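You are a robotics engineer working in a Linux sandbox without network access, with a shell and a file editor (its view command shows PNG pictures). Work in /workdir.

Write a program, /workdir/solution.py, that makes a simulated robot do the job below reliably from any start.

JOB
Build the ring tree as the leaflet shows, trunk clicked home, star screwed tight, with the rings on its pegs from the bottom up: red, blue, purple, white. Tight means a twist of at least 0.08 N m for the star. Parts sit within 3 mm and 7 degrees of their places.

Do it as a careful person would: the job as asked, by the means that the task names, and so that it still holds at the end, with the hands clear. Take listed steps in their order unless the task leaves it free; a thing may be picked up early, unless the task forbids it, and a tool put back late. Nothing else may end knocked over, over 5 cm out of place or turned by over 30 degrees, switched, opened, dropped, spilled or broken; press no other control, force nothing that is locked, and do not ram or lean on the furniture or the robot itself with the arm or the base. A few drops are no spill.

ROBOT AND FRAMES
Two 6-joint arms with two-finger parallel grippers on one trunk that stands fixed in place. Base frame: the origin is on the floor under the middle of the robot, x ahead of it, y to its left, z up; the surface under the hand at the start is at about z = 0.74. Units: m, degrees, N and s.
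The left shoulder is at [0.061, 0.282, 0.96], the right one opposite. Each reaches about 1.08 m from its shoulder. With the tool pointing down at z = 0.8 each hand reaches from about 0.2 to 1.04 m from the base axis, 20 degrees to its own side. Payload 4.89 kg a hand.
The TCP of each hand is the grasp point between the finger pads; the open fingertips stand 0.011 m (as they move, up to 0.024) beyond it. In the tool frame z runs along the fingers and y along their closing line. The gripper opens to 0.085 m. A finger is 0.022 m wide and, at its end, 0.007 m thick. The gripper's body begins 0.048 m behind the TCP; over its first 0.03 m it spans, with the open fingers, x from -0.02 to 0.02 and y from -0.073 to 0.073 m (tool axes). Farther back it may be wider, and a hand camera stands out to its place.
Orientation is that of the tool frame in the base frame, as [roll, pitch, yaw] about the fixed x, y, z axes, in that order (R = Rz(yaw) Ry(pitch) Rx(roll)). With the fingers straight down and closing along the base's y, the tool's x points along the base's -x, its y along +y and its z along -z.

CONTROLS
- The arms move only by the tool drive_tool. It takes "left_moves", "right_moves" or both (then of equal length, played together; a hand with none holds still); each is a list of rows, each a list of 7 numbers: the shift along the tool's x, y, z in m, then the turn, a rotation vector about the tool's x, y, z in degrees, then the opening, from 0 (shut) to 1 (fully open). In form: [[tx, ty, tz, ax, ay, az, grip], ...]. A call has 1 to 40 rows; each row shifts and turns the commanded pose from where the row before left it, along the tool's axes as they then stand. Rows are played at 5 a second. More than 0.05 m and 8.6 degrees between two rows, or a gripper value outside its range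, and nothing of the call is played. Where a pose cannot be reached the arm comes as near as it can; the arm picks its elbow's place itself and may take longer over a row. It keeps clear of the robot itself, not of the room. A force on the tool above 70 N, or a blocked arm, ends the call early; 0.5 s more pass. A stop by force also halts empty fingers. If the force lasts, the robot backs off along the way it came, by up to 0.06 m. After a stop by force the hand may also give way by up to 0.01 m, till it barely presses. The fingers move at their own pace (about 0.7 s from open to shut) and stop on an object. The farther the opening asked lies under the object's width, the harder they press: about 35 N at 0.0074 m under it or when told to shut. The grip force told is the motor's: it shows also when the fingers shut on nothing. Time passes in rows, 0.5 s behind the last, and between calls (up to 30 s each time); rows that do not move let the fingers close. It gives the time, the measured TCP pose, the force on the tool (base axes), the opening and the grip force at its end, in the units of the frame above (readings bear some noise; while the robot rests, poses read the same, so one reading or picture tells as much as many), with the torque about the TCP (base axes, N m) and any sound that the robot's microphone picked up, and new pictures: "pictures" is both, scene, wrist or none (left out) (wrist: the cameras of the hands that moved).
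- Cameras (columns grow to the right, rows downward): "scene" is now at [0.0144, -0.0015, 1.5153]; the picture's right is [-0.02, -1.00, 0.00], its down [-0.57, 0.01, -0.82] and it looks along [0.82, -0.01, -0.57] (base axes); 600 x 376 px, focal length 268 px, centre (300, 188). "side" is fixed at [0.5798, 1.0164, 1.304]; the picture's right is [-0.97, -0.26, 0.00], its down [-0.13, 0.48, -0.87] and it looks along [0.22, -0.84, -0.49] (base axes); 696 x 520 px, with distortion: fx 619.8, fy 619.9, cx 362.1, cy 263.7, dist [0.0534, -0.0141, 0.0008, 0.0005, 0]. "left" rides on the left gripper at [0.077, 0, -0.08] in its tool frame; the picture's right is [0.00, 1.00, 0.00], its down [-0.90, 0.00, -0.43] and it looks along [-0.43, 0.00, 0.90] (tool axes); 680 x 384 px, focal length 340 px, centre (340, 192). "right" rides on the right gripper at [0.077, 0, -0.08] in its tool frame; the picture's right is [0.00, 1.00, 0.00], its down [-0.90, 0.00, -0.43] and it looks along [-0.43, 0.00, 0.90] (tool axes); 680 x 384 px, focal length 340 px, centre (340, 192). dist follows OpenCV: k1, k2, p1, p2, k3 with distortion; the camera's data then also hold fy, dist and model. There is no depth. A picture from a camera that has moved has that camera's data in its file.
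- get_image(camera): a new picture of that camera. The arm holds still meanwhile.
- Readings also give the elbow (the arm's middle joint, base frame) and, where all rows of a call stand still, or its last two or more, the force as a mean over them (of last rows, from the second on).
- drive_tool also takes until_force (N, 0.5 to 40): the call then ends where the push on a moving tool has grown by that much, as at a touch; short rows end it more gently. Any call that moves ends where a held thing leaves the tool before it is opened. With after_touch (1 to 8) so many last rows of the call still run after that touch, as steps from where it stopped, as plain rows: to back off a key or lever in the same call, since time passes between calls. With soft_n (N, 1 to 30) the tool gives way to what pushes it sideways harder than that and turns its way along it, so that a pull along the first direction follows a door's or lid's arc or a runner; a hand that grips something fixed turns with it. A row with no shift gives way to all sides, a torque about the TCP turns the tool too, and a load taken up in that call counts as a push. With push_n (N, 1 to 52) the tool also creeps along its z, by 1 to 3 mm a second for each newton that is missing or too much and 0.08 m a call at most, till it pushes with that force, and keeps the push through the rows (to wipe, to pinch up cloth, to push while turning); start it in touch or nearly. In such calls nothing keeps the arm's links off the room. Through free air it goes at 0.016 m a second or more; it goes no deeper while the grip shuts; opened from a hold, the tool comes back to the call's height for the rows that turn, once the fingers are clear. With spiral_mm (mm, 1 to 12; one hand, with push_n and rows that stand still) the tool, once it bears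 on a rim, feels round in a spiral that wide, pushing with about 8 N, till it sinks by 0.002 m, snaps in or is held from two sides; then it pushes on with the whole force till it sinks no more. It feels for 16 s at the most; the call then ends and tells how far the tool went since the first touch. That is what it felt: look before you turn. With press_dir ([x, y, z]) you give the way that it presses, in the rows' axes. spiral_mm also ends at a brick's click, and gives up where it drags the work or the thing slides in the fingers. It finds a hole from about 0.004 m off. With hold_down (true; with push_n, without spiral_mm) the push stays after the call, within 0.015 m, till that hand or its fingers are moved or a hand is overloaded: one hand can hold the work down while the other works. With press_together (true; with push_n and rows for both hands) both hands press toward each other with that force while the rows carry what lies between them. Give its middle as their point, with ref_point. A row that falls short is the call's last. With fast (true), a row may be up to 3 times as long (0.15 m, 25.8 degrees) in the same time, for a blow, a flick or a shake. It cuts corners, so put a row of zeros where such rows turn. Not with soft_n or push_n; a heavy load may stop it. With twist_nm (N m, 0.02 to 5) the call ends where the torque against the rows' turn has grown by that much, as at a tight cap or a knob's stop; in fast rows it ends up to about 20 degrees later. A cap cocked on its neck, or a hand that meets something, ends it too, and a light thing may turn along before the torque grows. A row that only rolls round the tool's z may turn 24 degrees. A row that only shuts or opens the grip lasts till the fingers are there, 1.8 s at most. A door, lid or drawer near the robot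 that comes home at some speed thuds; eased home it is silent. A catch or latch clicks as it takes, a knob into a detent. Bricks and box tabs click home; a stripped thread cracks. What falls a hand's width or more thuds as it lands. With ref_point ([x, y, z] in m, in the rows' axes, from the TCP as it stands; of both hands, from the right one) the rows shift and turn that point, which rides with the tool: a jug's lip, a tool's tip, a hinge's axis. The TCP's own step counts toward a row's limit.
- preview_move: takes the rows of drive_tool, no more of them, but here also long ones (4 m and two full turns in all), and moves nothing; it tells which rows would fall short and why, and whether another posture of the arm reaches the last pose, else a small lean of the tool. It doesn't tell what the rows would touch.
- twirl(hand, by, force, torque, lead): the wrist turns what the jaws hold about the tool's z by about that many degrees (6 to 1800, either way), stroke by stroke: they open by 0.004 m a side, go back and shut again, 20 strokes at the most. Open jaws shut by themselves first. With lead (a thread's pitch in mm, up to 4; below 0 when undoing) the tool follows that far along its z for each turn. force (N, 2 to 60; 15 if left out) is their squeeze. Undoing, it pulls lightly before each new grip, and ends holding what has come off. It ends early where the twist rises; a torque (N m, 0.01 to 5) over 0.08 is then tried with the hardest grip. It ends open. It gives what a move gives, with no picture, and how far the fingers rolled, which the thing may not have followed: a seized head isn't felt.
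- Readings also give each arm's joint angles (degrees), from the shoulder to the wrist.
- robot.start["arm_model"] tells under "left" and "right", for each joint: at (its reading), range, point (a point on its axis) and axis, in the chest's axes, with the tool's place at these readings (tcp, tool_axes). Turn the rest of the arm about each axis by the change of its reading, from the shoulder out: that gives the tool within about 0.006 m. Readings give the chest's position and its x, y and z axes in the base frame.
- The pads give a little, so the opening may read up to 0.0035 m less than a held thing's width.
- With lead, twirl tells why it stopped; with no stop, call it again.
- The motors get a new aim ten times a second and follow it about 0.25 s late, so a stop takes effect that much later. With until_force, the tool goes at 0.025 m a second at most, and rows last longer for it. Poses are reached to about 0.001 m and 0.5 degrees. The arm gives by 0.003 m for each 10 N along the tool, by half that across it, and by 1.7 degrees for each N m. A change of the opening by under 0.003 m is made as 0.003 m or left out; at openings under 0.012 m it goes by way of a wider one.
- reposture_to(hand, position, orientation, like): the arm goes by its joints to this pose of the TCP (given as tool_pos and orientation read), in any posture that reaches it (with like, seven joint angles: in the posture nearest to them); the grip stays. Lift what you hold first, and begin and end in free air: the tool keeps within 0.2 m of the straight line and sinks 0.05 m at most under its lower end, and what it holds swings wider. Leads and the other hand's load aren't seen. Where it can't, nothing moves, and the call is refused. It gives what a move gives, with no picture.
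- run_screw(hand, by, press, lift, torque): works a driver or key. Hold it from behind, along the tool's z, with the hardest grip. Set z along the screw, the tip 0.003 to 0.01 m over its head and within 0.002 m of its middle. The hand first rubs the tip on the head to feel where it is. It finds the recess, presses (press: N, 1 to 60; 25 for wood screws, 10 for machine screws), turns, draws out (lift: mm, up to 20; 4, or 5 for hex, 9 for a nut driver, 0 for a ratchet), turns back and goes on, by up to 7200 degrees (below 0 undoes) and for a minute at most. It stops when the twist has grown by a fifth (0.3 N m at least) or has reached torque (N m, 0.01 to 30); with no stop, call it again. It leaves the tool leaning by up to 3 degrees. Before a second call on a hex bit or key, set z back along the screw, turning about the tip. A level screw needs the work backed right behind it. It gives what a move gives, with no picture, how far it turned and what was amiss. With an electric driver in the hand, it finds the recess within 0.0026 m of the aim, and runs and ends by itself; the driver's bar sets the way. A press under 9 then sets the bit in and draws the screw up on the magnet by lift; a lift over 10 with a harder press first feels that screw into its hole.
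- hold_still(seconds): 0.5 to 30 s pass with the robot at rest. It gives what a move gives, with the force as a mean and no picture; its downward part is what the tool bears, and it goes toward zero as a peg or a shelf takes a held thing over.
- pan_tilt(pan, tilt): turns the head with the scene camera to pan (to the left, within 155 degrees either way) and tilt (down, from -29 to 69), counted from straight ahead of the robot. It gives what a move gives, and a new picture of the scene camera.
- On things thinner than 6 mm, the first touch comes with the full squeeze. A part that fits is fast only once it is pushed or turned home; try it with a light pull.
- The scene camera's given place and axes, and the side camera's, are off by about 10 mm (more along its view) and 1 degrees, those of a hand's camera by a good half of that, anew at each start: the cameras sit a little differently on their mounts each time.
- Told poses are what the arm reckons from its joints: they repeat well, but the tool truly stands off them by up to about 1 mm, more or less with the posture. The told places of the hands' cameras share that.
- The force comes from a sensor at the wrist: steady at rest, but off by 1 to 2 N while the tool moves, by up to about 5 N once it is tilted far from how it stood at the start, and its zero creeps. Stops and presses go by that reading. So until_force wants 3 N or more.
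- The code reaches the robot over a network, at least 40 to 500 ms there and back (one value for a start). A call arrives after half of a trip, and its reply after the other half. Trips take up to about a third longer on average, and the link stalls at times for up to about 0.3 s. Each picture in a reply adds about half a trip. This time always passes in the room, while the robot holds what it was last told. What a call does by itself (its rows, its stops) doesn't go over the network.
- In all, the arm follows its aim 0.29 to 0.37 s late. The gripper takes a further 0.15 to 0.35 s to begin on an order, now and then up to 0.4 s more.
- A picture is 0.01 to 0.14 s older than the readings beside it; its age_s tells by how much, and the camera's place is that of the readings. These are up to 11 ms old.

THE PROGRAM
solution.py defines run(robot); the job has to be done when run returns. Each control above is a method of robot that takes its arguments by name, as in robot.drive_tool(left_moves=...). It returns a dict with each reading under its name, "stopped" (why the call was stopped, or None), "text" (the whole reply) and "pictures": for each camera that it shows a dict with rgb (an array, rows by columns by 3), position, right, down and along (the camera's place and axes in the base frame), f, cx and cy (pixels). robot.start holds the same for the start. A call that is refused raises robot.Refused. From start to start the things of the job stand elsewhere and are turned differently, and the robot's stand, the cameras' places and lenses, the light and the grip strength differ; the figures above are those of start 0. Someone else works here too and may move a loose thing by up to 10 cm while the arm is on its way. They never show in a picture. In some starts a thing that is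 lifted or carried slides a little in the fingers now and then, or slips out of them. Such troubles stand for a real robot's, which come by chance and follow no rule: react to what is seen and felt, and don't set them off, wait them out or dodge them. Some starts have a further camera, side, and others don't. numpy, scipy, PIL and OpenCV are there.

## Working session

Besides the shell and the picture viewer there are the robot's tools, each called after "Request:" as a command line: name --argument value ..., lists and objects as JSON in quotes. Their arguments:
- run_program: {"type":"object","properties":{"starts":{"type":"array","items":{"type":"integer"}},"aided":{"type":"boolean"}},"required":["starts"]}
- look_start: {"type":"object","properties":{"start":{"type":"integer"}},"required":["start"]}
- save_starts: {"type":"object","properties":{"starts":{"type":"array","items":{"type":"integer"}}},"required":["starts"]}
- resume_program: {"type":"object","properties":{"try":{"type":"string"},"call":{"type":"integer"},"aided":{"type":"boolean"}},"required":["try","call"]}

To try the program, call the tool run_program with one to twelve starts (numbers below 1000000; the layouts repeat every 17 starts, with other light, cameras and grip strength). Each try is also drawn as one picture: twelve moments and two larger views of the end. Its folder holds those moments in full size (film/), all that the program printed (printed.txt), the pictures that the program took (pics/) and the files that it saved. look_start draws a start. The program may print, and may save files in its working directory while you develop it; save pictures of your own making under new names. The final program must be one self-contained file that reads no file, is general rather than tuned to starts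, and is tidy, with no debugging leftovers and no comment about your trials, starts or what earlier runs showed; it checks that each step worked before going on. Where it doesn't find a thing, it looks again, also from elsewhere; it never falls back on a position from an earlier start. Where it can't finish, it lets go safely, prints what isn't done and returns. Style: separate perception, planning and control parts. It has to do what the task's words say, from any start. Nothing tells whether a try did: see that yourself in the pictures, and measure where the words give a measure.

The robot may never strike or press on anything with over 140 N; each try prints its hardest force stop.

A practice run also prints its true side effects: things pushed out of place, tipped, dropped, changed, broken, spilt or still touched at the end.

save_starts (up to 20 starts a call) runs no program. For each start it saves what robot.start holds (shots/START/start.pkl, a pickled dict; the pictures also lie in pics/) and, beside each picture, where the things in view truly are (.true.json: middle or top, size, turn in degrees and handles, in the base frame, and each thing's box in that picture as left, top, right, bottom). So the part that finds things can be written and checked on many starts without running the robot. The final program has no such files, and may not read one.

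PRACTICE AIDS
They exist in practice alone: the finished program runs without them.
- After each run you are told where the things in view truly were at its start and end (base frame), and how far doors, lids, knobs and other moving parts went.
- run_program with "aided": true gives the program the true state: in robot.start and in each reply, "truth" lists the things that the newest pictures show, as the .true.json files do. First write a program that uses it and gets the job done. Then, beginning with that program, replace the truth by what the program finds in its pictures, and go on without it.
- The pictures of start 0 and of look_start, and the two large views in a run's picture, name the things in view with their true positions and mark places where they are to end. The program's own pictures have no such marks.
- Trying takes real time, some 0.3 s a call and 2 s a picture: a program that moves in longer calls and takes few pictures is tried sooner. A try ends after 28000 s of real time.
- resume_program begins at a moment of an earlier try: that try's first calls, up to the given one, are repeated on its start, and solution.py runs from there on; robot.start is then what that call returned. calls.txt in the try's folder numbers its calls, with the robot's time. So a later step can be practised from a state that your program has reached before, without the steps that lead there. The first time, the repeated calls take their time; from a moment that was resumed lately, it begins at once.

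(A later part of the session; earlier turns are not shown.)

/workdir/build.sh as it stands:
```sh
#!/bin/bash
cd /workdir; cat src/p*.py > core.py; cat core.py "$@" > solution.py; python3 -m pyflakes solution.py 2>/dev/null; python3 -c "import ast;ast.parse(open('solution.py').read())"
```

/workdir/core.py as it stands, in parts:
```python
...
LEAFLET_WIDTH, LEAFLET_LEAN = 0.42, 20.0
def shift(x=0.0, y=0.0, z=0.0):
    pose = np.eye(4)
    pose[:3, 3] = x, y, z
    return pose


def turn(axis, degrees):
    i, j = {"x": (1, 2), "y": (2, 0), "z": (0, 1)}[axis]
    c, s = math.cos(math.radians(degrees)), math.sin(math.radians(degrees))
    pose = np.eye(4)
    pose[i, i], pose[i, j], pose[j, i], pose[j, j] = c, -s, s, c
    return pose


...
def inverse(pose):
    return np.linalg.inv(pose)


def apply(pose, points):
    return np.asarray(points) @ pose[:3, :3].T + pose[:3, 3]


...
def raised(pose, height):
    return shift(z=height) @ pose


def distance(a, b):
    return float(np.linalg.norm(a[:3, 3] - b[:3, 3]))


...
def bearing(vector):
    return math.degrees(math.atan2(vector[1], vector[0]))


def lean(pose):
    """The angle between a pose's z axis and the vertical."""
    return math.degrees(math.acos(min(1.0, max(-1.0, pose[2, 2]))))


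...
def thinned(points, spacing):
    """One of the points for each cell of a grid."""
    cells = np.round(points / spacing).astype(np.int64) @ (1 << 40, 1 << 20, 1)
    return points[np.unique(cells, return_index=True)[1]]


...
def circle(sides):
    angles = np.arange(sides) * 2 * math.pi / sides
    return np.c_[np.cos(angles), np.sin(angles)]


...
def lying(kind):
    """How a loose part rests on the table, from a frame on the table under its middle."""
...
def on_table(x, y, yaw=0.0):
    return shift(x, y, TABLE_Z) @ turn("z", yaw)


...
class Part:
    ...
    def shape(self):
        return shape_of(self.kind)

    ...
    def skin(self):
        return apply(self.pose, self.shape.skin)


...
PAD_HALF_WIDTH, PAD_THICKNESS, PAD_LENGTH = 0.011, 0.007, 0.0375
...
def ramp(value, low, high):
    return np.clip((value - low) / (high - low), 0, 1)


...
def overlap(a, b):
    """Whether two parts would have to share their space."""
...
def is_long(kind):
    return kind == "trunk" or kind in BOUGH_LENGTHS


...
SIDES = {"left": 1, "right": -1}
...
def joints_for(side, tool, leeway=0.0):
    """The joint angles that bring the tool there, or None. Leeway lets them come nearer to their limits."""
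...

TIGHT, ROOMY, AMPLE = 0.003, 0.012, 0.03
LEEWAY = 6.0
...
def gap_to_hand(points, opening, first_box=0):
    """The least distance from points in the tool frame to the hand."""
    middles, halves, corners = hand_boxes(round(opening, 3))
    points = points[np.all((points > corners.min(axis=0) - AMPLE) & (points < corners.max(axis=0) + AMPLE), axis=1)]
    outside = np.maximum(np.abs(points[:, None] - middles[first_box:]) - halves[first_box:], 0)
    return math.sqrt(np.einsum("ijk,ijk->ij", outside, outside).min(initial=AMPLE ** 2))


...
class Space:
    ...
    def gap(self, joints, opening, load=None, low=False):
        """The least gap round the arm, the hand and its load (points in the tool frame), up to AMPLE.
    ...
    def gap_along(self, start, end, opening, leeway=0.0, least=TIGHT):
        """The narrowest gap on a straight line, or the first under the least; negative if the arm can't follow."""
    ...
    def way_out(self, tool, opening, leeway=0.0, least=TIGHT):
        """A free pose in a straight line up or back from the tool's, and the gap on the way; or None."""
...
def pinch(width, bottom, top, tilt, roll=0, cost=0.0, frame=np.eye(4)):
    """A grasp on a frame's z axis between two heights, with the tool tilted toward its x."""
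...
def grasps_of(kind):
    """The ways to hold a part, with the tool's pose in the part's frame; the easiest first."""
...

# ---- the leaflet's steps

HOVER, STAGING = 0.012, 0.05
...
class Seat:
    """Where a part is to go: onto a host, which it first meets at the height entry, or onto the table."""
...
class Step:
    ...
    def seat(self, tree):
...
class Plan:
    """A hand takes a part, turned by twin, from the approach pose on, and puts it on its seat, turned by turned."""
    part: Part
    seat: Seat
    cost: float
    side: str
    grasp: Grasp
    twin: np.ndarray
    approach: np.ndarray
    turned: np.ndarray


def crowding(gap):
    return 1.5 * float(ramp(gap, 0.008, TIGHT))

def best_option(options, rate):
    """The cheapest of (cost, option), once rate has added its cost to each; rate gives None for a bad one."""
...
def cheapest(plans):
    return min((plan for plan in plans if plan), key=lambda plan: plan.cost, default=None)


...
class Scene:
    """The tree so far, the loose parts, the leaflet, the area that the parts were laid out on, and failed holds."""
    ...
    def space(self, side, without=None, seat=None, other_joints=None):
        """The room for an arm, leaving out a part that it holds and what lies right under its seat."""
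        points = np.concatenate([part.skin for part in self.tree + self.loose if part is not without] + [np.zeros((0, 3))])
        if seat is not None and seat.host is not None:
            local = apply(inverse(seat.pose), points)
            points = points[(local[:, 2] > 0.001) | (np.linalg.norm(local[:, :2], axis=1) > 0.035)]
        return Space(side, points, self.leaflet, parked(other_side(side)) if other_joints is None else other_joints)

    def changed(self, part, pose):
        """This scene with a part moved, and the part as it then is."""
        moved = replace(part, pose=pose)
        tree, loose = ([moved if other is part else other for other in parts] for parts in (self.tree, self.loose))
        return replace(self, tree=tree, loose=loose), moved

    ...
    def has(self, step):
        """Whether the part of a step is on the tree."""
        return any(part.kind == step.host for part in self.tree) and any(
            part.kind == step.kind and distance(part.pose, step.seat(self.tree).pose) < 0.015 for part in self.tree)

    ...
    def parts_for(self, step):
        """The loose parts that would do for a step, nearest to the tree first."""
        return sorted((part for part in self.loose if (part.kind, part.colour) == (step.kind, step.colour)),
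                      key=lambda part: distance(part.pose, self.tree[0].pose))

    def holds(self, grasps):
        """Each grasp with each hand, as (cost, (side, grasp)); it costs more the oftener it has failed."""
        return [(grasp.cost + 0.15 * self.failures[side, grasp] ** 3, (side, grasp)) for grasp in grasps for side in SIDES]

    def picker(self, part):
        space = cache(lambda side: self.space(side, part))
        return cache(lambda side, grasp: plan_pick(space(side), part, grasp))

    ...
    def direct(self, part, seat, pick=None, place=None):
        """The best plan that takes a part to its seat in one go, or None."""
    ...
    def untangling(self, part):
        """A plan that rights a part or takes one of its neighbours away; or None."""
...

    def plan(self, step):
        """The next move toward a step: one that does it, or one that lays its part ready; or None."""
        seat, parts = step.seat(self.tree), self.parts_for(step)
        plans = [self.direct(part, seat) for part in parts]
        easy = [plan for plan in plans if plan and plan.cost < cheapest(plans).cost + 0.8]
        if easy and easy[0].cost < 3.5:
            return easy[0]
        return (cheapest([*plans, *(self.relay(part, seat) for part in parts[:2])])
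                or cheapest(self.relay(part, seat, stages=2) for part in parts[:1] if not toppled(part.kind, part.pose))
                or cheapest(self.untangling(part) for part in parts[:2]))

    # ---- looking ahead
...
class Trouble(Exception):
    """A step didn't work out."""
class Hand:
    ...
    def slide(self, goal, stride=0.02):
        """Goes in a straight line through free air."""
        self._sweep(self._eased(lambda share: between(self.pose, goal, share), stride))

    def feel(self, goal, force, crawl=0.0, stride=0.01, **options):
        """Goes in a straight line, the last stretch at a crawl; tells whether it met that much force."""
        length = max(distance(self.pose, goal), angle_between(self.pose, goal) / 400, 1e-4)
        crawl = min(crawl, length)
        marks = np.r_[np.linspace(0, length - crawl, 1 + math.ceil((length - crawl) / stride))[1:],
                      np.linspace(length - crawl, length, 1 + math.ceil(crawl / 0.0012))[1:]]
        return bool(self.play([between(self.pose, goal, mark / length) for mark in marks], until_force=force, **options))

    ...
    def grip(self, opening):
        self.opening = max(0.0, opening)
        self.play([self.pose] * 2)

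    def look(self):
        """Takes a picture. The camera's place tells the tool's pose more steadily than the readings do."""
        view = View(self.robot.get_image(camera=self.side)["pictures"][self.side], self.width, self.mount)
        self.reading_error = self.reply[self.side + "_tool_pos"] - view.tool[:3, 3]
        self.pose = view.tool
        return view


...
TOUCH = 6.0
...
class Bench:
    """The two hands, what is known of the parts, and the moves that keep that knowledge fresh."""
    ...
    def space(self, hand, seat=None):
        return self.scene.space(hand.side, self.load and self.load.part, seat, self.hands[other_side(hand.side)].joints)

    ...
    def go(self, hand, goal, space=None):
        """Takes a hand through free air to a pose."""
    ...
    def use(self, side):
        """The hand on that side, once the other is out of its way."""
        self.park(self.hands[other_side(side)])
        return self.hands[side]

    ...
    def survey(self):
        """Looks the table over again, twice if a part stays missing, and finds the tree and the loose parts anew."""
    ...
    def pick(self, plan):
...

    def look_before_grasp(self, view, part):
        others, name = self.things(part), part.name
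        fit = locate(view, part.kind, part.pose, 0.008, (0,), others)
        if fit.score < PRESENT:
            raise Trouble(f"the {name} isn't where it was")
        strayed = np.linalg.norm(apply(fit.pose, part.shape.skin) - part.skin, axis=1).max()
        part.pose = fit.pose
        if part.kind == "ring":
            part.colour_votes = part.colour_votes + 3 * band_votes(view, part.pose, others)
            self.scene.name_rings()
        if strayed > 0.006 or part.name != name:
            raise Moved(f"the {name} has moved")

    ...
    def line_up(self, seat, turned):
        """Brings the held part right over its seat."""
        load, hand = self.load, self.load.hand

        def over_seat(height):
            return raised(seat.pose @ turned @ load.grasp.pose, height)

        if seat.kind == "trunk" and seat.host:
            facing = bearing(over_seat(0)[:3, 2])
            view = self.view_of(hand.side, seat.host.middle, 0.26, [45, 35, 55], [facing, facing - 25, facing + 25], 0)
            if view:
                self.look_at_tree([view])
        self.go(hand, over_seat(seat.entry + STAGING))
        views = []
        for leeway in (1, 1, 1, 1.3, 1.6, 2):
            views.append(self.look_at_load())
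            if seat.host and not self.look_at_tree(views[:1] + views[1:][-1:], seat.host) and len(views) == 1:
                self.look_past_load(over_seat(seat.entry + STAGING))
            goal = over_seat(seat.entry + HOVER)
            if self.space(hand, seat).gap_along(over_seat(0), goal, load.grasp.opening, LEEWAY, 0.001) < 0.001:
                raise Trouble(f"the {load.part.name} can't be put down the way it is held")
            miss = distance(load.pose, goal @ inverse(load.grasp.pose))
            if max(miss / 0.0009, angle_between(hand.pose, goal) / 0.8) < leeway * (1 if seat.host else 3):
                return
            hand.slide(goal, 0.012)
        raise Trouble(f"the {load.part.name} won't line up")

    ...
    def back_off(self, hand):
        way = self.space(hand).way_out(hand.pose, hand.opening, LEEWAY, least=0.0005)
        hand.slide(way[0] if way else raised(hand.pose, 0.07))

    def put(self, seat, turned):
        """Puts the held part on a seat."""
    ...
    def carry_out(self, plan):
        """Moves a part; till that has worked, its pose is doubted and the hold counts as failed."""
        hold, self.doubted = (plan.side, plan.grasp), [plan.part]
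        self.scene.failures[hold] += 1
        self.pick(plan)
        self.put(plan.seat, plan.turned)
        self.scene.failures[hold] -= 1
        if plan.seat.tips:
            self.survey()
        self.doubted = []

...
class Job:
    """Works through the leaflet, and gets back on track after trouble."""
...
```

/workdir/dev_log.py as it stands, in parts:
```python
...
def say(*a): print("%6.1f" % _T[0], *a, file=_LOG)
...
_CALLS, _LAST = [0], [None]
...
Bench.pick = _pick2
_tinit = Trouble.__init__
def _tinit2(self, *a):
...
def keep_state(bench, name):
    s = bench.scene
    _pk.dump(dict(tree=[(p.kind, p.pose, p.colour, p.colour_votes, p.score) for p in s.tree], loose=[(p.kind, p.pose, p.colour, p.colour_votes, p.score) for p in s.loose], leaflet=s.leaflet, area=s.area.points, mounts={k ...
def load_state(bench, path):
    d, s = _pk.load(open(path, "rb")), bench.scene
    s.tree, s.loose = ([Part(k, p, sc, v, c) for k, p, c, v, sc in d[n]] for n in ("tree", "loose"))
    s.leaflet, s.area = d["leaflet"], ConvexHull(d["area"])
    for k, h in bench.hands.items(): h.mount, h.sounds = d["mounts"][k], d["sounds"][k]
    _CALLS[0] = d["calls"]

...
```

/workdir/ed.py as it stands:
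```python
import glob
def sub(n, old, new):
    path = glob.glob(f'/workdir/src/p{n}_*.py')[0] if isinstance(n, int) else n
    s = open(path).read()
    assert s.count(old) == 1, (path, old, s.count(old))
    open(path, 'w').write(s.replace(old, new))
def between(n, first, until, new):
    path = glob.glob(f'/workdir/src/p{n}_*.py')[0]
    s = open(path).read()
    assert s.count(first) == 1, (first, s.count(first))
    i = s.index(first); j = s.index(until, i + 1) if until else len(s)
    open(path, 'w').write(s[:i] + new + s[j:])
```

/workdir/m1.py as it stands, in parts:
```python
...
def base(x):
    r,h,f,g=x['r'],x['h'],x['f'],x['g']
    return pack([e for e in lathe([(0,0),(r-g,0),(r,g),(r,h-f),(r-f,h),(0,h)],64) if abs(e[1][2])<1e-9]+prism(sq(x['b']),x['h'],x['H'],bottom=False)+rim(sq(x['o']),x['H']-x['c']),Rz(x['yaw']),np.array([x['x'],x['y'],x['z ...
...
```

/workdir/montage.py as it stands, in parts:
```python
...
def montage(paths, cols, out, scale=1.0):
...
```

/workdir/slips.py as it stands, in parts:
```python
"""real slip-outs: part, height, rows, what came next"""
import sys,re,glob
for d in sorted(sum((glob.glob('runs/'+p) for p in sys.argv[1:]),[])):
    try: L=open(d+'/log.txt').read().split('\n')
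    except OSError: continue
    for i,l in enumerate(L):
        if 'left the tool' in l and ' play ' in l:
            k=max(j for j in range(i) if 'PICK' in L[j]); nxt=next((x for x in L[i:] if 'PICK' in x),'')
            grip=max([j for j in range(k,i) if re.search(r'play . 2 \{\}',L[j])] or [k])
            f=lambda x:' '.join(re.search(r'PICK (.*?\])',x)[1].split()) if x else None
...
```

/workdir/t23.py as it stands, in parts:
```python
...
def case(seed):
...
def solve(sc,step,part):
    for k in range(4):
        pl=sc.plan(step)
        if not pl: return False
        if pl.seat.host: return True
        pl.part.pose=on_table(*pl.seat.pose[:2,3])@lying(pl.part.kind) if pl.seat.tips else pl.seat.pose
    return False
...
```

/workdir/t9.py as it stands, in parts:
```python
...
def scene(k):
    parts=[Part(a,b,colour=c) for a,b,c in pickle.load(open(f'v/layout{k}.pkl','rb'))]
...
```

```bash
cd /workdir
python3 - <<'E'
from ed import *
sub(4,'''# ---- the leaflet's steps
''','''def tugs(part):
    """Ways to pinch a part from any side, however it lies, well enough to draw it over the table."""
    skin, (half_x, half_y, half_z) = part.skin, (part.shape.high - part.shape.low) / 2
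    axis = part.pose[:3, 2 if part.kind == "trunk" else 0] * (max(half_x, half_z) - 0.022)
    spots = [part.middle + axis, part.middle - axis] if is_long(part.kind) else [part.middle]
    for spot, azimuth, short in itertools.product(spots, range(0, 360, 15), (0, 0.006)):
        frame = shift(*spot[:2], skin[:, 2].min()) @ turn("z", azimuth) @ shift(-short)
        local = apply(inverse(frame), skin)
        pinched = local[np.abs(local[:, 0]) < PAD_HALF_WIDTH]
        low, high = pinched.min(axis=0), pinched.max(axis=0)
        width, frame = high[1] - low[1], inverse(part.pose) @ frame @ shift(y=(low[1] + high[1]) / 2)
        for tilt, roll in itertools.product((0, 25, 42, 55, 66), (0, 180)) if width < 0.06 else ():
            grasp = pinch(width, max(0.002, (low[2] + high[2]) / 2 - 0.006), high[2], tilt, roll, 20 * width + 50 * short, frame)
            grasp.opening = round(width + 0.012, 3)
            if gap_to_hand(apply(inverse(grasp.pose), part.shape.skin), grasp.opening) > 0.002:
                yield grasp


# ---- the leaflet's steps
''')
sub(4,'''    turned: np.ndarray


def crowding''','''    turned: np.ndarray
    drags: bool = False


def crowding''')
sub(4,'''    def plan(self, step):''','''    def lanes(self, part):
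        """Poses to which a part could slide in a straight line; the roomiest first."""
        others = cKDTree(np.concatenate([other.skin for other in self.tree + self.loose if other is not part]))
        outline, edges, options = thinned(part.skin, 0.005), self.area.equations, []
        least = min(TIGHT, others.query(outline)[0].min() - 0.001)
        for heading in circle(18):
            for length in np.arange(1, 16) * 0.01:
                move = shift(*(length * heading))
                if others.query(apply(move, outline))[0].min() < least:
                    break
                middle = apply(move, part.middle)[:2]
                outside = max(0.0, (edges[:, :2] @ middle + edges[:, 2]).max() + 0.02)
                shade = ramp(np.linalg.norm(middle - self.tree[0].middle[:2]), 0.22, 0.07)
                options += [(shade + 20 * outside + abs(middle[0] - 0.7) + length, move @ part.pose)] * (length > 0.035)
        return [pose for _, pose in sorted(options, key=lambda option: option[0])]

    def dragging(self, part):
        """A plan that draws a part out of a place from which it can't be lifted; or None."""
        spaces, lanes = {side: self.space(side, part) for side in SIDES}, self.lanes(part)[:60:2]

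        def rate(hold):
            (side, grasp), space = hold, spaces[hold[0]]
            tool = part.pose @ grasp.pose
            way = space.gap_along(tool, tool, grasp.opening) >= TIGHT and space.way_out(tool, grasp.opening)
            for rank, pose in enumerate(lanes if way else ()):
                end = pose @ grasp.pose
                if space.gap_along(tool, end, grasp.opening) >= TIGHT and space.way_out(end, grasp.opening):
                    return crowding(way[1]) + 0.1 * rank, way[0], pose
            return None

        best = best_option(self.holds(tugs(part)), rate)
        return best and Plan(part, Seat(part.kind, best[3]), best[0], *best[1], np.eye(4), best[2], np.eye(4), drags=True)

    def plan(self, step):''')
sub(4,'''                or cheapest(self.untangling(part) for part in parts[:2]))''','''                or cheapest(self.untangling(part) for part in parts[:2])
                or cheapest(self.dragging(part) for part in parts[:2]))''')
E
./build.sh; (timeout 560 python3 t23.py "[6,13,18,22,42,45,49,60,66,71,73]" > v/o0 & timeout 560 python3 t23.py "[79,81,97,101,105,113,129,132,152,163,167]" > v/o1; wait); cat v/o0 v/o1
```

```text
Traceback (most recent call last):
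  File "/workdir/t23.py", line 46, in <module>
    sc,step,part,text=case(seed); t=time.time(); ok=solve(sc,step,part); k=part.kind.split()[-1]; tot[k]+=1
                                                    ~~~~~^^^^^^^^^^^^^^
  File "/workdir/t23.py", line 37, in solve
    pl=sc.plan(step)
  File "/workdir/core.py", line 1767, in plan
    or cheapest(self.dragging(part) for part in parts[:2]))
       ~~~~~~~~^^^^^^^^^^^^^^^^^^^^^^^^^^^^^^^^^^^^^^^^^^^
  File "/workdir/core.py", line 1550, in cheapest
    return min((plan for plan in plans if plan), key=lambda plan: plan.cost, default=None)
  File "/workdir/core.py", line 1550, in <genexpr>
    return min((plan for plan in plans if plan), key=lambda plan: plan.cost, default=None)
                                 ^^^^^
  File "/workdir/core.py", line 1767, in <genexpr>
    or cheapest(self.dragging(part) for part in parts[:2]))
                ~~~~~~~~~~~~~^^^^^^
  File "/workdir/core.py", line 1742, in dragging
    spaces, lanes = {side: self.space(side, part) for side in SIDES}, self.lanes(part)[:60:2]
                                                                      ~~~~~~~~~~^^^^^^
  File "/workdir/core.py", line 1737, in lanes
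    options += [(shade + 20 * outside + abs(middle[0] - 0.7) + length, move @ part.pose)] * (length > 0.035)
               ~~~~~~~~~~~~~~~~~~~~~~~~~~~~~~~~~~~~~~~~~~~~~~~~~~~~~~~~~~~~~~~~~~~~~~~~~~~^~~~~~~~~~~~~~~~~~
TypeError: can't multiply sequence by non-int of type 'numpy.bool'
Traceback (most recent call last):
  File "/workdir/t23.py", line 46, in <module>
    sc,step,part,text=case(seed); t=time.time(); ok=solve(sc,step,part); k=part.kind.split()[-1]; tot[k]+=1
                                                    ~~~~~^^^^^^^^^^^^^^
  File "/workdir/t23.py", line 37, in solve
    pl=sc.plan(step)
  File "/workdir/core.py", line 1767, in plan
    or cheapest(self.dragging(part) for part in parts[:2]))
       ~~~~~~~~^^^^^^^^^^^^^^^^^^^^^^^^^^^^^^^^^^^^^^^^^^^
  File "/workdir/core.py", line 1550, in cheapest
    return min((plan for plan in plans if plan), key=lambda plan: plan.cost, default=None)
  File "/workdir/core.py", line 1550, in <genexpr>
    return min((plan for plan in plans if plan), key=lambda plan: plan.cost, default=None)
                                 ^^^^^
  File "/workdir/core.py", line 1767, in <genexpr>
    or cheapest(self.dragging(part) for part in parts[:2]))
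                ~~~~~~~~~~~~~^^^^^^
  File "/workdir/core.py", line 1742, in dragging
    spaces, lanes = {side: self.space(side, part) for side in SIDES}, self.lanes(part)[:60:2]
                                                                      ~~~~~~~~~~^^^^^^
  File "/workdir/core.py", line 1737, in lanes
    options += [(shade + 20 * outside + abs(middle[0] - 0.7) + length, move @ part.pose)] * (length > 0.035)
               ~~~~~~~~~~~~~~~~~~~~~~~~~~~~~~~~~~~~~~~~~~~~~~~~~~~~~~~~~~~~~~~~~~~~~~~~~~~^~~~~~~~~~~~~~~~~~
TypeError: can't multiply sequence by non-int of type 'numpy.bool'
```

```bash
cd /workdir && python3 - <<'E'
from ed import *
sub(4,'''                options += [(shade + 20 * outside + abs(middle[0] - 0.7) + length, move @ part.pose)] * (length > 0.035)
''','''                if length > 0.035:
                    options.append((shade + 20 * outside + abs(middle[0] - 0.7) + length, move @ part.pose))
''')
E
./build.sh; (timeout 560 python3 t23.py "[6,13,18,22,42,45,49,60,66,71,73]" > v/o0 & timeout 560 python3 t23.py "[79,81,97,101,105,113,129,132,152,163,167]" > v/o1; wait) 2>&1 | tail -5; cat v/o0 v/o1
```

```text
13 33 white ring on the short bough lean 0 at [0.86 0.22] base 2 leaflet 185 other 3 t13
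42 25 purple ring on the medium bough lean 0 at [0.86 0.13] base 2 leaflet 109 other 3 t13
bad {'ring': 2} of {'star': 4, 'ring': 4, 'bough': 2, 'bead': 1}
101 30 bead on the trunk lean 90 at [0.88 0.25] base -1 leaflet 133 other 2 t4
132 33 bead on the trunk lean 0 at [0.93 0.32] base 3 leaflet 126 other 3 t4
152 20 blue ring on the long bough lean 0 at [0.88 0.16] base 1 leaflet 94 other 3 t10
bad {'bead': 2, 'ring': 1} of {'ring': 4, 'star': 4, 'bead': 2, 'bough': 1}
```

```bash
cd /workdir && cat > t24.py <<'E'
from t23 import *
for seed in eval(sys.argv[1]):
    sc,step,part,text=case(seed); b=sc.tree[0]
    print(text,'tree',b.middle[:2],'yaw %.0f'%bearing(b.pose[:3,0]),'dir %.0f'%bearing(part.middle-b.middle),len(sc.tree),'lanes',len(sc.lanes(part)))
    rows=[]
    for side in SIDES:
        sp=sc.space(side,part)
        for g in tugs(part):
            tool=part.pose@g.pose; j=joints_for(side,tool)
            if j is not None: rows.append((sp.gap(j,g.opening,low=True),side,round(bearing(tool[:3,2])),round(180-lean(tool)),g,tool,sp))
    rows.sort(key=lambda r:-r[0])
    print('  reachable',len(rows),[( '%.1f'%(r[0]*1000),*r[1:4],bool(r[6].way_out(r[5],r[4].opening,least=.0005))) for r in rows[:5]])
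E
python3 t24.py "[13,42,101,132,152]"
```

```text
13 33 white ring on the short bough lean 0 at [0.86 0.22] base 2 leaflet 185 other 3 tree [0.847 0.301] yaw 87 dir -79 16 lanes 119
  reachable 364 [('6.9', 'left', 90, 55, False), ('2.2', 'left', 75, 55, True), ('2.2', 'right', 75, 55, True), ('2.0', 'left', 90, 55, False), ('1.5', 'left', 75, 66, True)]
42 25 purple ring on the medium bough lean 0 at [0.86 0.13] base 2 leaflet 109 other 3 tree [0.821 0.204] yaw 96 dir -59 13 lanes 120
  reachable 402 [('1.5', 'right', 90, 66, True), ('1.2', 'right', 90, 55, True), ('0.0', 'left', 0, 42, False), ('0.0', 'left', 0, 42, False), ('0.0', 'left', 15, 42, False)]
101 30 bead on the trunk lean 90 at [0.88 0.25] base -1 leaflet 133 other 2 tree [0.799 0.28 ] yaw 95 dir -21 2 lanes 100
  reachable 327 [('0.0', 'left', 15, 42, False), ('0.0', 'left', 15, 42, False), ('0.0', 'left', 15, 55, False), ('0.0', 'left', 15, 42, False), ('0.0', 'left', 15, 42, False)]
132 33 bead on the trunk lean 0 at [0.93 0.32] base 3 leaflet 126 other 3 tree [0.847 0.301] yaw 87 dir 10 10 lanes 120
  reachable 280 [('0.0', 'left', -105, 25, False), ('0.0', 'left', -105, 25, False), ('0.0', 'left', -105, 25, False), ('0.0', 'left', -105, 25, False), ('0.0', 'left', -90, 25, False)]
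152 20 blue ring on the long bough lean 0 at [0.88 0.16] base 1 leaflet 94 other 3 tree [0.848 0.238] yaw 48 dir -65 8 lanes 99
  reachable 366 [('1.6', 'right', 90, 55, True), ('0.0', 'left', 0, 25, False), ('0.0', 'left', 0, 25, False), ('0.0', 'left', 15, 25, False), ('0.0', 'left', 15, 25, False)]
```

```bash
cd /workdir && cat > t25.py <<'E'
from t23 import *
ims=[]
for seed in eval(sys.argv[1]):
    sc,step,part,text=case(seed); im=np.full((400,400,3),255,np.uint8); c=part.middle[:2]
    for p in sc.tree+sc.loose+[Part('leaflet',sc.leaflet@turn('y',LEAFLET_LEAN))]:
        for q in p.skin:
            if p.kind=='leaflet' and q[2]>.75: continue
            u=((q[:2]-c)*-1000+200).astype(int); cv2.circle(im,(int(u[1]),int(u[0])),1,(0,0,255) if p is part else (0,int(min(255,(q[2]-.74)*1500)),0),-1)
    ims.append(im)
montage(ims,len(ims),'v/a.png')
E
python3 t25.py "[101,132,42]"
```

```text
(no output)
```

View /workdir/v/a.png

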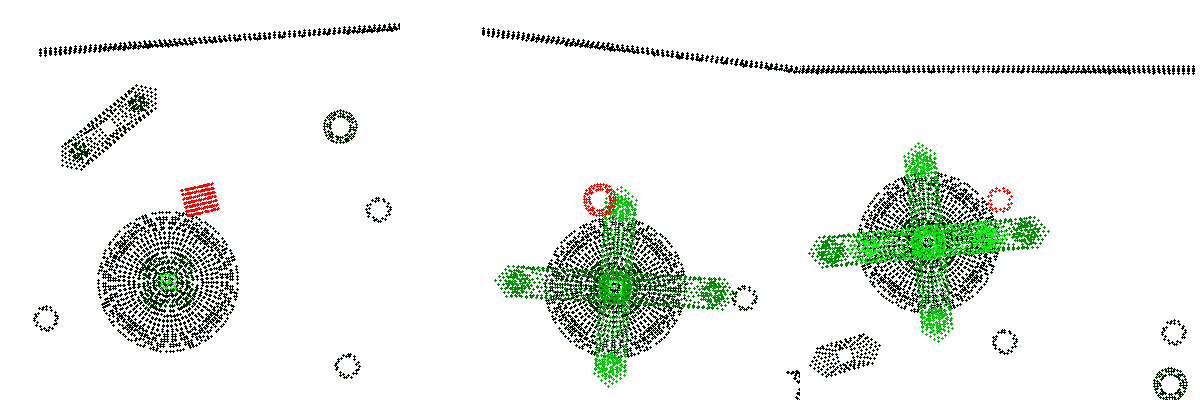

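```bash
cd /workdir && python3 - <<'E'
from ed import *
between(4,'def tugs(part):','# ---- the leaflet','''def tugs(part):
    """Ways to pinch a part from any side, however it lies, well enough to draw it over the table."""
    skin = part.skin
    ends = part.pose[:3, 2 if part.kind == "trunk" else 0] * (np.ptp(part.shape.skin, axis=0).max() / 2 - 0.022)
    spots = [part.middle + ends, part.middle - ends] if is_long(part.kind) else [part.middle]
    for spot, azimuth, short in itertools.product(spots, range(0, 360, 15), (0, 0.005, 0.009)):
        frame = shift(*spot[:2], skin[:, 2].min()) @ turn("z", azimuth) @ shift(-short)
        local = apply(inverse(frame), skin)
        pinched = local[np.abs(local[:, 0]) < PAD_HALF_WIDTH]
        (_, _, top), (_, side, height) = pinched.max(axis=0), (pinched.min(axis=0) + pinched.max(axis=0)) / 2
        width, frame = np.ptp(pinched[:, 1]), inverse(part.pose) @ frame @ shift(y=side)
        for tilt, roll in itertools.product((0, 25, 42, 55, 66), (0, 180)) if width < 0.06 else ():
            grasp = pinch(width, max(0.002, height - 0.006), top, tilt, roll, 20 * width + 70 * short, frame)
            grasp.opening = round(width + 0.011, 3)
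            if gap_to_hand(apply(inverse(grasp.pose), part.shape.skin), grasp.opening) > 0.002:
                yield grasp


''')
between(4,'    def dragging(self, part):','    def plan(self, step):','''    def dragging(self, part):
        """A plan that draws a part out of a place from which it can't be lifted; or None."""
        spaces, lanes = {side: self.space(side, part) for side in SIDES}, self.lanes(part)[:60:2]
        scatter = np.random.default_rng(self.failures.total())

        def rate(hold):
            side, grasp = hold
            space, tool = spaces[side], part.pose @ grasp.pose
            way = space.way_out(tool, grasp.opening, least=GRAZING)
            for rank, pose in enumerate(lanes if way else ()):
                end = pose @ grasp.pose
                if space.gap_along(tool, end, grasp.opening, least=GRAZING) >= GRAZING and space.way_out(end, grasp.opening):
                    return 3 * ramp(way[1], 0.006, GRAZING) + 0.1 * rank, way[0], pose
            return None

        best = best_option([(cost + 0.3 * self.failures.total() * scatter.random(), hold)
                            for cost, hold in self.holds(tugs(part))], rate)
        return best and Plan(part, Seat(part.kind, best[3]), best[0], *best[1], np.eye(4), best[2], np.eye(4), drags=True)

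''')
sub(3,"TIGHT, ROOMY, AMPLE = 0.003, 0.012, 0.03","GRAZING, TIGHT, ROOMY, AMPLE = 0.001, 0.003, 0.012, 0.03")
sub(6,"load.grasp.opening, LEEWAY, 0.001) < 0.001:","load.grasp.opening, LEEWAY, GRAZING) < GRAZING:")
sub(6,'''    def look_before_grasp(self, view, part):''','''    def drag(self, plan):
        """Pinches a part and draws it over the table."""
        hand, part, grasp = self.use(plan.side), plan.part, plan.grasp
        hand.opening = grasp.opening
        self.go(hand, plan.approach)
        above, goal = hand.look().tool, part.pose @ grasp.pose
        if all(hand.feel(goal, TOUCH, 0.004) and distance(hand.pose, goal) > 0.004 for _ in range(2)):
            hand.slide(above)
            raise Trouble(f"something is in the way to the {part.name}")
        hand.grip(grasp.width - 0.008)
        hand.feel(raised(plan.seat.pose @ grasp.pose, 0.002), 2 * TOUCH, stride=0.005)
        hand.grip(grasp.opening)
        part.pose = hand.pose @ inverse(grasp.pose)
        self.back_off(hand)

    def look_before_grasp(self, view, part):''')
sub(6,'''        self.pick(plan)
        self.put(plan.seat, plan.turned)
        self.scene.failures[hold] -= 1
        if plan.seat.tips:
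            self.survey()
''','''        if plan.drags:
            self.drag(plan)
        else:
            self.pick(plan)
            self.put(plan.seat, plan.turned)
            self.scene.failures[hold] -= 1
        if plan.drags or plan.seat.tips:
            self.survey()
''')
sub('t23.py',"if pl.seat.tips else","if pl.seat.tips and not pl.drags else")
E
./build.sh; (timeout 560 python3 t23.py "[6,13,18,22,42,45,49,60,66,71,73]" > v/o0 & timeout 560 python3 t23.py "[79,81,97,101,105,113,129,132,152,163,167]" > v/o1; wait) 2>&1 | tail -5; cat v/o0 v/o1
```

```text
bad {} of {'star': 4, 'ring': 4, 'bough': 2, 'bead': 1}
101 30 bead on the trunk lean 90 at [0.88 0.25] base -1 leaflet 133 other 2 t7
132 33 bead on the trunk lean 0 at [0.93 0.32] base 3 leaflet 126 other 3 t7
bad {'bead': 2} of {'ring': 4, 'star': 4, 'bead': 2, 'bough': 1}
```

```bash
cd /workdir && grep PICK runs/020_start25/log.txt | tail -7 | cut -c1-130; cat > dev_tuck.py <<'E'


# ---- tucks each part under the tree before its step, to practise the recovery
_RNG = np.random.default_rng(5)
def tuck(b, part):
    s = b.scene; base = s.tree[0].middle
    for _ in range(12):
        d = _RNG.uniform(60, 300); rest = on_table(0, 0, _RNG.uniform(0, 360)) @ lying(part.kind)
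        for r in np.arange(0.07, 0.14, 0.001):
            pose = shift(*(base[:2] + r * np.array([math.cos(math.radians(d)), math.sin(math.radians(d))]))) @ rest
            if np.linalg.norm(apply(pose, part.shape.skin)[:, :2] - base[:2], axis=1).min() > 0.0725: break
        sc, moved = s.changed(part, pose)
        if any(overlap(moved, o) for o in sc.loose if o is not moved) or any(sc.picker(moved)(*h) for _, h in sc.holds(grasps_of(part.kind))): continue
        out = sc.dragging(moved)
        first = out and s.direct(part, Seat(part.kind, out.seat.pose))
        if not first: continue
        b.carry_out(first); part.pose = out.seat.pose
        sp = s.space(out.side, part); way = sp.way_out(part.pose @ out.grasp.pose, out.grasp.opening)
        b.drag(replace(out, part=part, seat=Seat(part.kind, raised(pose, -0.002)), approach=way[0]))
        say("TUCKED", part.name, "dir %.0f" % d, part.middle.round(3)); b.doubted = [part]
        raise Trouble("tucked for practice")
    say("NOT TUCKED", part.name)
_advance, _TUCKED = Job.advance, set()
def _advance2(self, step):
    if step not in _TUCKED and not self.scene.has(step) and self.scene.parts_for(step):
        _TUCKED.add(step); tuck(self.bench, self.scene.parts_for(step)[0])
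    return _advance(self, step)
Job.advance = _advance2
def _first(self): load_state(self, STATE)
Bench.first_survey = _first
Job.prepare = lambda self: True
STATE = "/workdir/runs/020_start25/s%03d.pkl"
E
python3 - <<'E'
from ed import *
sub('dev_log.py','''_tinit = Trouble.__init__''','''_drag = Bench.drag
def _drag2(self, plan):
    tool = plan.part.pose @ plan.grasp.pose
    keep_state(self, "s%03d" % _CALLS[0])
    say("DRAG", plan.part.name, plan.part.middle.round(3), plan.side, "tilt", round(180 - lean(tool)), "az", round(bearing(tool[:3, 2])), "w %.3f" % plan.grasp.width, "cost %.1f" % plan.cost, "by", (plan.seat.pose - plan.part.pose)[:2, 3].round(3), "call", _CALLS[0])
    return _drag(self, plan)
Bench.drag = _drag2
_tinit = Trouble.__init__''')
E
```

```text
 809.5 PICK white ring [0.722 0.128] left tilt 15 cam low at [-0.004  0.     0.028] cost 0.3 to short bough call 307
 842.2 PICK white ring [ 0.731 -0.041] left tilt 0 cam low at [-0.     0.     0.026] cost 0.0 to short bough call 321
 877.2 PICK bead [ 0.775 -0.087] left tilt 0 cam low at [-0.    0.    0.03] cost 0.0 to trunk call 337
 915.0 PICK top bough [0.708 0.287] left tilt 0 cam low at [-0.     0.     0.026] cost 0.3 to trunk call 353
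 950.9 PICK star [ 0.908 -0.154] right tilt 99 cam low at [-0.     0.013  0.016] cost 4.9 to [ 0.702 -0.186] call 369
 991.4 PICK star [ 0.702 -0.154] right tilt 61 cam high at [-0.     0.016  0.024] cost 3.0 to [ 0.702 -0.156] call 383
1027.4 PICK star [ 0.702 -0.156] left tilt 0 cam low at [0.    0.    0.055] cost 0.3 to trunk call 396
```

```bash
cd /workdir && sed -i 's/s%03d.pkl"$/s321.pkl"/' dev_tuck.py && ./build.sh dev_log.py dev_tuck.py && tail -2 solution.py
```

```text
Job.prepare = lambda self: True
STATE = "/workdir/runs/020_start25/s321.pkl"
```

Request:
resume_program --try "020_start25" --call 321 --aided true

```text
start 25: the program ran to its end; ended at 2332 s after 566 calls; force stops 0; side effects: none; picture: runs/025_start25/film.png
truly, at the start (base frame, m): tree base middle [0.868, 0.207, 0.765], turned -174.0 degrees; wooden bead middle [0.607, 0.32, 0.753], turned 107.0 degrees; longest bough middle [0.72, 0.486, 0.757], turned 94.0 degrees; red ring middle [0.593, 0.238, 0.745], turned 59.0 degrees; red ring middle [0.909, -0.081, 0.745], turned 125.0 degrees; wooden bead middle [0.778, 0.027, 0.753], turned 26.0 degrees; long bough middle [0.897, 0.46, 0.757], turned 100.0 degrees; blue ring middle [0.674, 0.015, 0.745], turned 70.0 degrees; blue ring middle [0.587, -0.016, 0.745], turned -112.0 degrees; wooden bead middle [0.678, -0.037, 0.753], turned -134.0 degrees; medium bough middle [0.636, 0.543, 0.757], turned -87.0 degrees; purple ring middle [0.865, 0.048, 0.745], turned 177.0 degrees; purple ring middle [0.722, 0.078, 0.745], turned 63.0 degrees; wooden bead middle [0.774, -0.085, 0.753], turned 107.0 degrees; short bough middle [0.82, 0.402, 0.757], turned 80.0 degrees; white ring middle [0.721, 0.128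, 0.745], turned -150.0 degrees
truly, at the end (base frame, m): tree base middle [0.759, 0.293, 0.765], turned -91.0 degrees; wooden bead middle [0.759, 0.293, 0.879], turned -158.0 degrees; longest bough middle [0.759, 0.293, 0.833], turned 1.0 degrees; red ring middle [0.661, 0.293, 0.833], turned -160.0 degrees; red ring middle [0.81, 0.304, 0.833], turned -47.0 degrees; wooden bead middle [0.759, 0.294, 0.803], turned 120.0 degrees; long bough middle [0.759, 0.293, 0.871], turned 90.0 degrees; blue ring middle [0.737, 0.063, 0.751], turned -128.0 degrees; blue ring middle [0.759, 0.372, 0.871], turned -15.0 degrees; wooden bead middle [0.759, 0.293, 0.917], turned -26.0 degrees; medium bough middle [0.759, 0.294, 0.909], turned 179.0 degrees; purple ring middle [0.701, 0.295, 0.909], turned -57.0 degrees; purple ring middle [1.059, 0.411, 0.745], turned -16.0 degrees; wooden bead middle [0.759, 0.293, 0.955], turned 69.0 degrees; short bough middle [0.759, 0.294, 0.947], turned -90.0 degrees; white ring middle [0.758, 0.331, 0.947], turned -171.0 degrees
Stopped because the tree isn't where it was. Not done: top bough on the trunk; star on the trunk
```

```bash
cd /workdir; grep -h "TUCKED\|DRAG\|HUNT\|PICK\|TROUBLE\|SURVEYED\|Error\|END" runs/025_start25/log.txt | cut -c1-170 | head -60
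```

```text
   0.0 NOT TUCKED white ring
   0.0 PICK white ring [ 0.731 -0.041] left tilt 0 cam low at [-0.     0.     0.026] cost 0.0 to short bough call 321
 903.3 NOT TUCKED bead
 903.3 PICK bead [ 0.775 -0.087] left tilt 0 cam low at [-0.    0.    0.03] cost 0.0 to trunk call 335
 957.7 PICK top bough [0.708 0.287] left tilt 0 cam low at [-0.     0.     0.026] cost 0.2 to [0.834 0.431] call 351
 991.6 DRAG top bough [0.834 0.431 0.746] left tilt 55 az -75 w 0.041 cost 3.2 by [ 0.026 -0.148] call 364
1014.8 TUCKED top bough dir 63 [0.86  0.283 0.746]
1014.8 TROUBLE tucked for practice
1072.3 HUNT ['top bough'] at [0.852 0.286 0.752] v [23, 24, 25] None None
1104.7 HUNT ['top bough'] at [0.828 0.308 0.77 ] v [26, 27, 28] ('top bough', array([0.866, 0.278, 0.745]), 'lean 0') ('err', array([ 46.,  74., -88.]), 0)
1104.7 SURVEYED missing {}
1104.7 DRAG top bough [0.866 0.278 0.745] left tilt 55 az -90 w 0.045 cost 2.4 by [-0.026  0.148] call 405
1198.5 HUNT ['top bough'] at [0.838 0.274 0.772] v [38, 39, 40] None None
1230.0 HUNT ['top bough'] at [0.796 0.308 0.814] v [41, 42, 43] None None
1271.7 HUNT ['top bough'] at [0.863 0.276 0.753] v [47, 48, 49] ('top bough', array([0.873, 0.27 , 0.746]), 'lean 0') ('err', array([ 53.,  67., -87.]), 0)
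1271.7 SURVEYED missing {}
1271.7 DRAG top bough [0.873 0.27  0.746] left tilt 42 az -105 w 0.056 cost 2.5 by [-0.026  0.148] call 460
1372.1 HUNT ['top bough'] at [0.866 0.277 0.753] v [59, 60, 61] ('top bough', array([0.876, 0.268, 0.746]), 'lean 0') ('err', array([ 57.,  65., -87.]), 0)
1372.1 SURVEYED missing {}
1372.1 DRAG top bough [0.876 0.268 0.746] left tilt 42 az -105 w 0.051 cost 2.5 by [-0.026  0.148] call 493
1470.6 HUNT ['top bough'] at [0.851 0.278 0.761] v [71, 72, 73] ('top bough', array([0.879, 0.266, 0.746]), 'lean 0') ('err', array([ 60.,  63., -87.]), 0)
1470.6 SURVEYED missing {}
1470.6 DRAG top bough [0.879 0.266 0.746] left tilt 55 az -105 w 0.050 cost 2.6 by [-0.026  0.148] call 526
1564.5 HUNT ['top bough'] at [0.84  0.272 0.773] v [83, 84, 85] None None
1615.7 HUNT ['top bough'] at [0.875 0.272 0.753] v [89, 90] ('top bough', array([0.881, 0.264, 0.745]), 'lean 0') ('err', array([ 62.,  61., -88.]), 0)
1615.7 SURVEYED missing {}
1615.7 DRAG top bough [0.881 0.264 0.745] left tilt 55 az -105 w 0.049 cost 2.6 by [-0.026  0.148] call 573
1683.5 HUNT ['top bough'] at [0.88  0.269 0.751] v [100] ('top bough', array([0.883, 0.261, 0.746]), 'lean 0') ('err', array([ 64.,  58., -87.]), 0)
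1683.5 SURVEYED missing {}
1683.5 DRAG top bough [0.883 0.261 0.746] left tilt 55 az -105 w 0.045 cost 3.1 by [-0.026  0.148] call 601
1773.1 HUNT ['top bough'] at [0.885 0.251 0.773] v [110, 111] None None
1797.0 HUNT ['top bough'] at [0.832 0.275 0.778] v [112, 113, 114] ('top bough', array([0.88 , 0.266, 0.767]), 'lean 65') ('err', array([ 61.,  63., -66.]), 0)
1797.0 SURVEYED missing {}
1797.0 PICK top bough [0.88  0.266] left tilt 40 cam low at [-0.008  0.     0.027] cost 2.8 to trunk call 639
1814.6 TROUBLE the top bough isn't where it was
1866.6 HUNT ['top bough'] at [0.844 0.265 0.773] v [124, 125, 126] ('top bough', array([0.863, 0.271, 0.774]), 'lean 86') ('err', array([ 44.,  68., -59.]), 0)
1866.6 SURVEYED missing {}
1866.6 DRAG top bough [0.863 0.271 0.774] left tilt 25 az -135 w 0.023 cost 1.8 by [-0.026  0.148] call 667
1949.0 HUNT ['top bough'] at [0.888 0.257 0.754] v [136] ('top bough', array([0.889, 0.251, 0.746]), 'lean 0') ('err', array([ 70.,  48., -87.]), 0)
1949.0 SURVEYED missing {}
1949.0 DRAG top bough [0.889 0.251 0.746] left tilt 42 az -105 w 0.041 cost 5.7 by [-0.026  0.148] call 696
2019.8 HUNT ['top bough'] at [0.884 0.249 0.774] v [146] ('top bough', array([0.878, 0.3  , 0.79 ]), 'lean 95') ('err', array([ 59.,  97., -43.]), 0)
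2019.8 SURVEYED missing {}
2019.8 DRAG top bough [0.878 0.3   0.79 ] left tilt 0 az 12 w 0.039 cost 2.1 by [-0.023  0.128] call 724
2088.6 HUNT ['top bough'] at [0.846 0.263 0.772] v [156, 157] ('top bough', array([0.82 , 0.286, 0.803]), 'lean 105') ('err', array([  1.,  83., -30.]), 0)
2088.6 SURVEYED missing {}
2088.6 DRAG top bough [0.82  0.286 0.803] left tilt 25 az -75 w 0.036 cost 2.0 by [-0.026  0.148] call 754
2143.2 TROUBLE the tree isn't where it was
2174.3 TROUBLE the tree isn't where it was
2204.2 TROUBLE the tree isn't where it was
2235.5 TROUBLE the tree isn't where it was
2266.8 TROUBLE the tree isn't where it was
2296.9 TROUBLE the tree isn't where it was
2327.7 TROUBLE the tree isn't where it was
2327.7 TROUBLE the tree isn't where it was
2331.8 END cpu 225 calls 887
```

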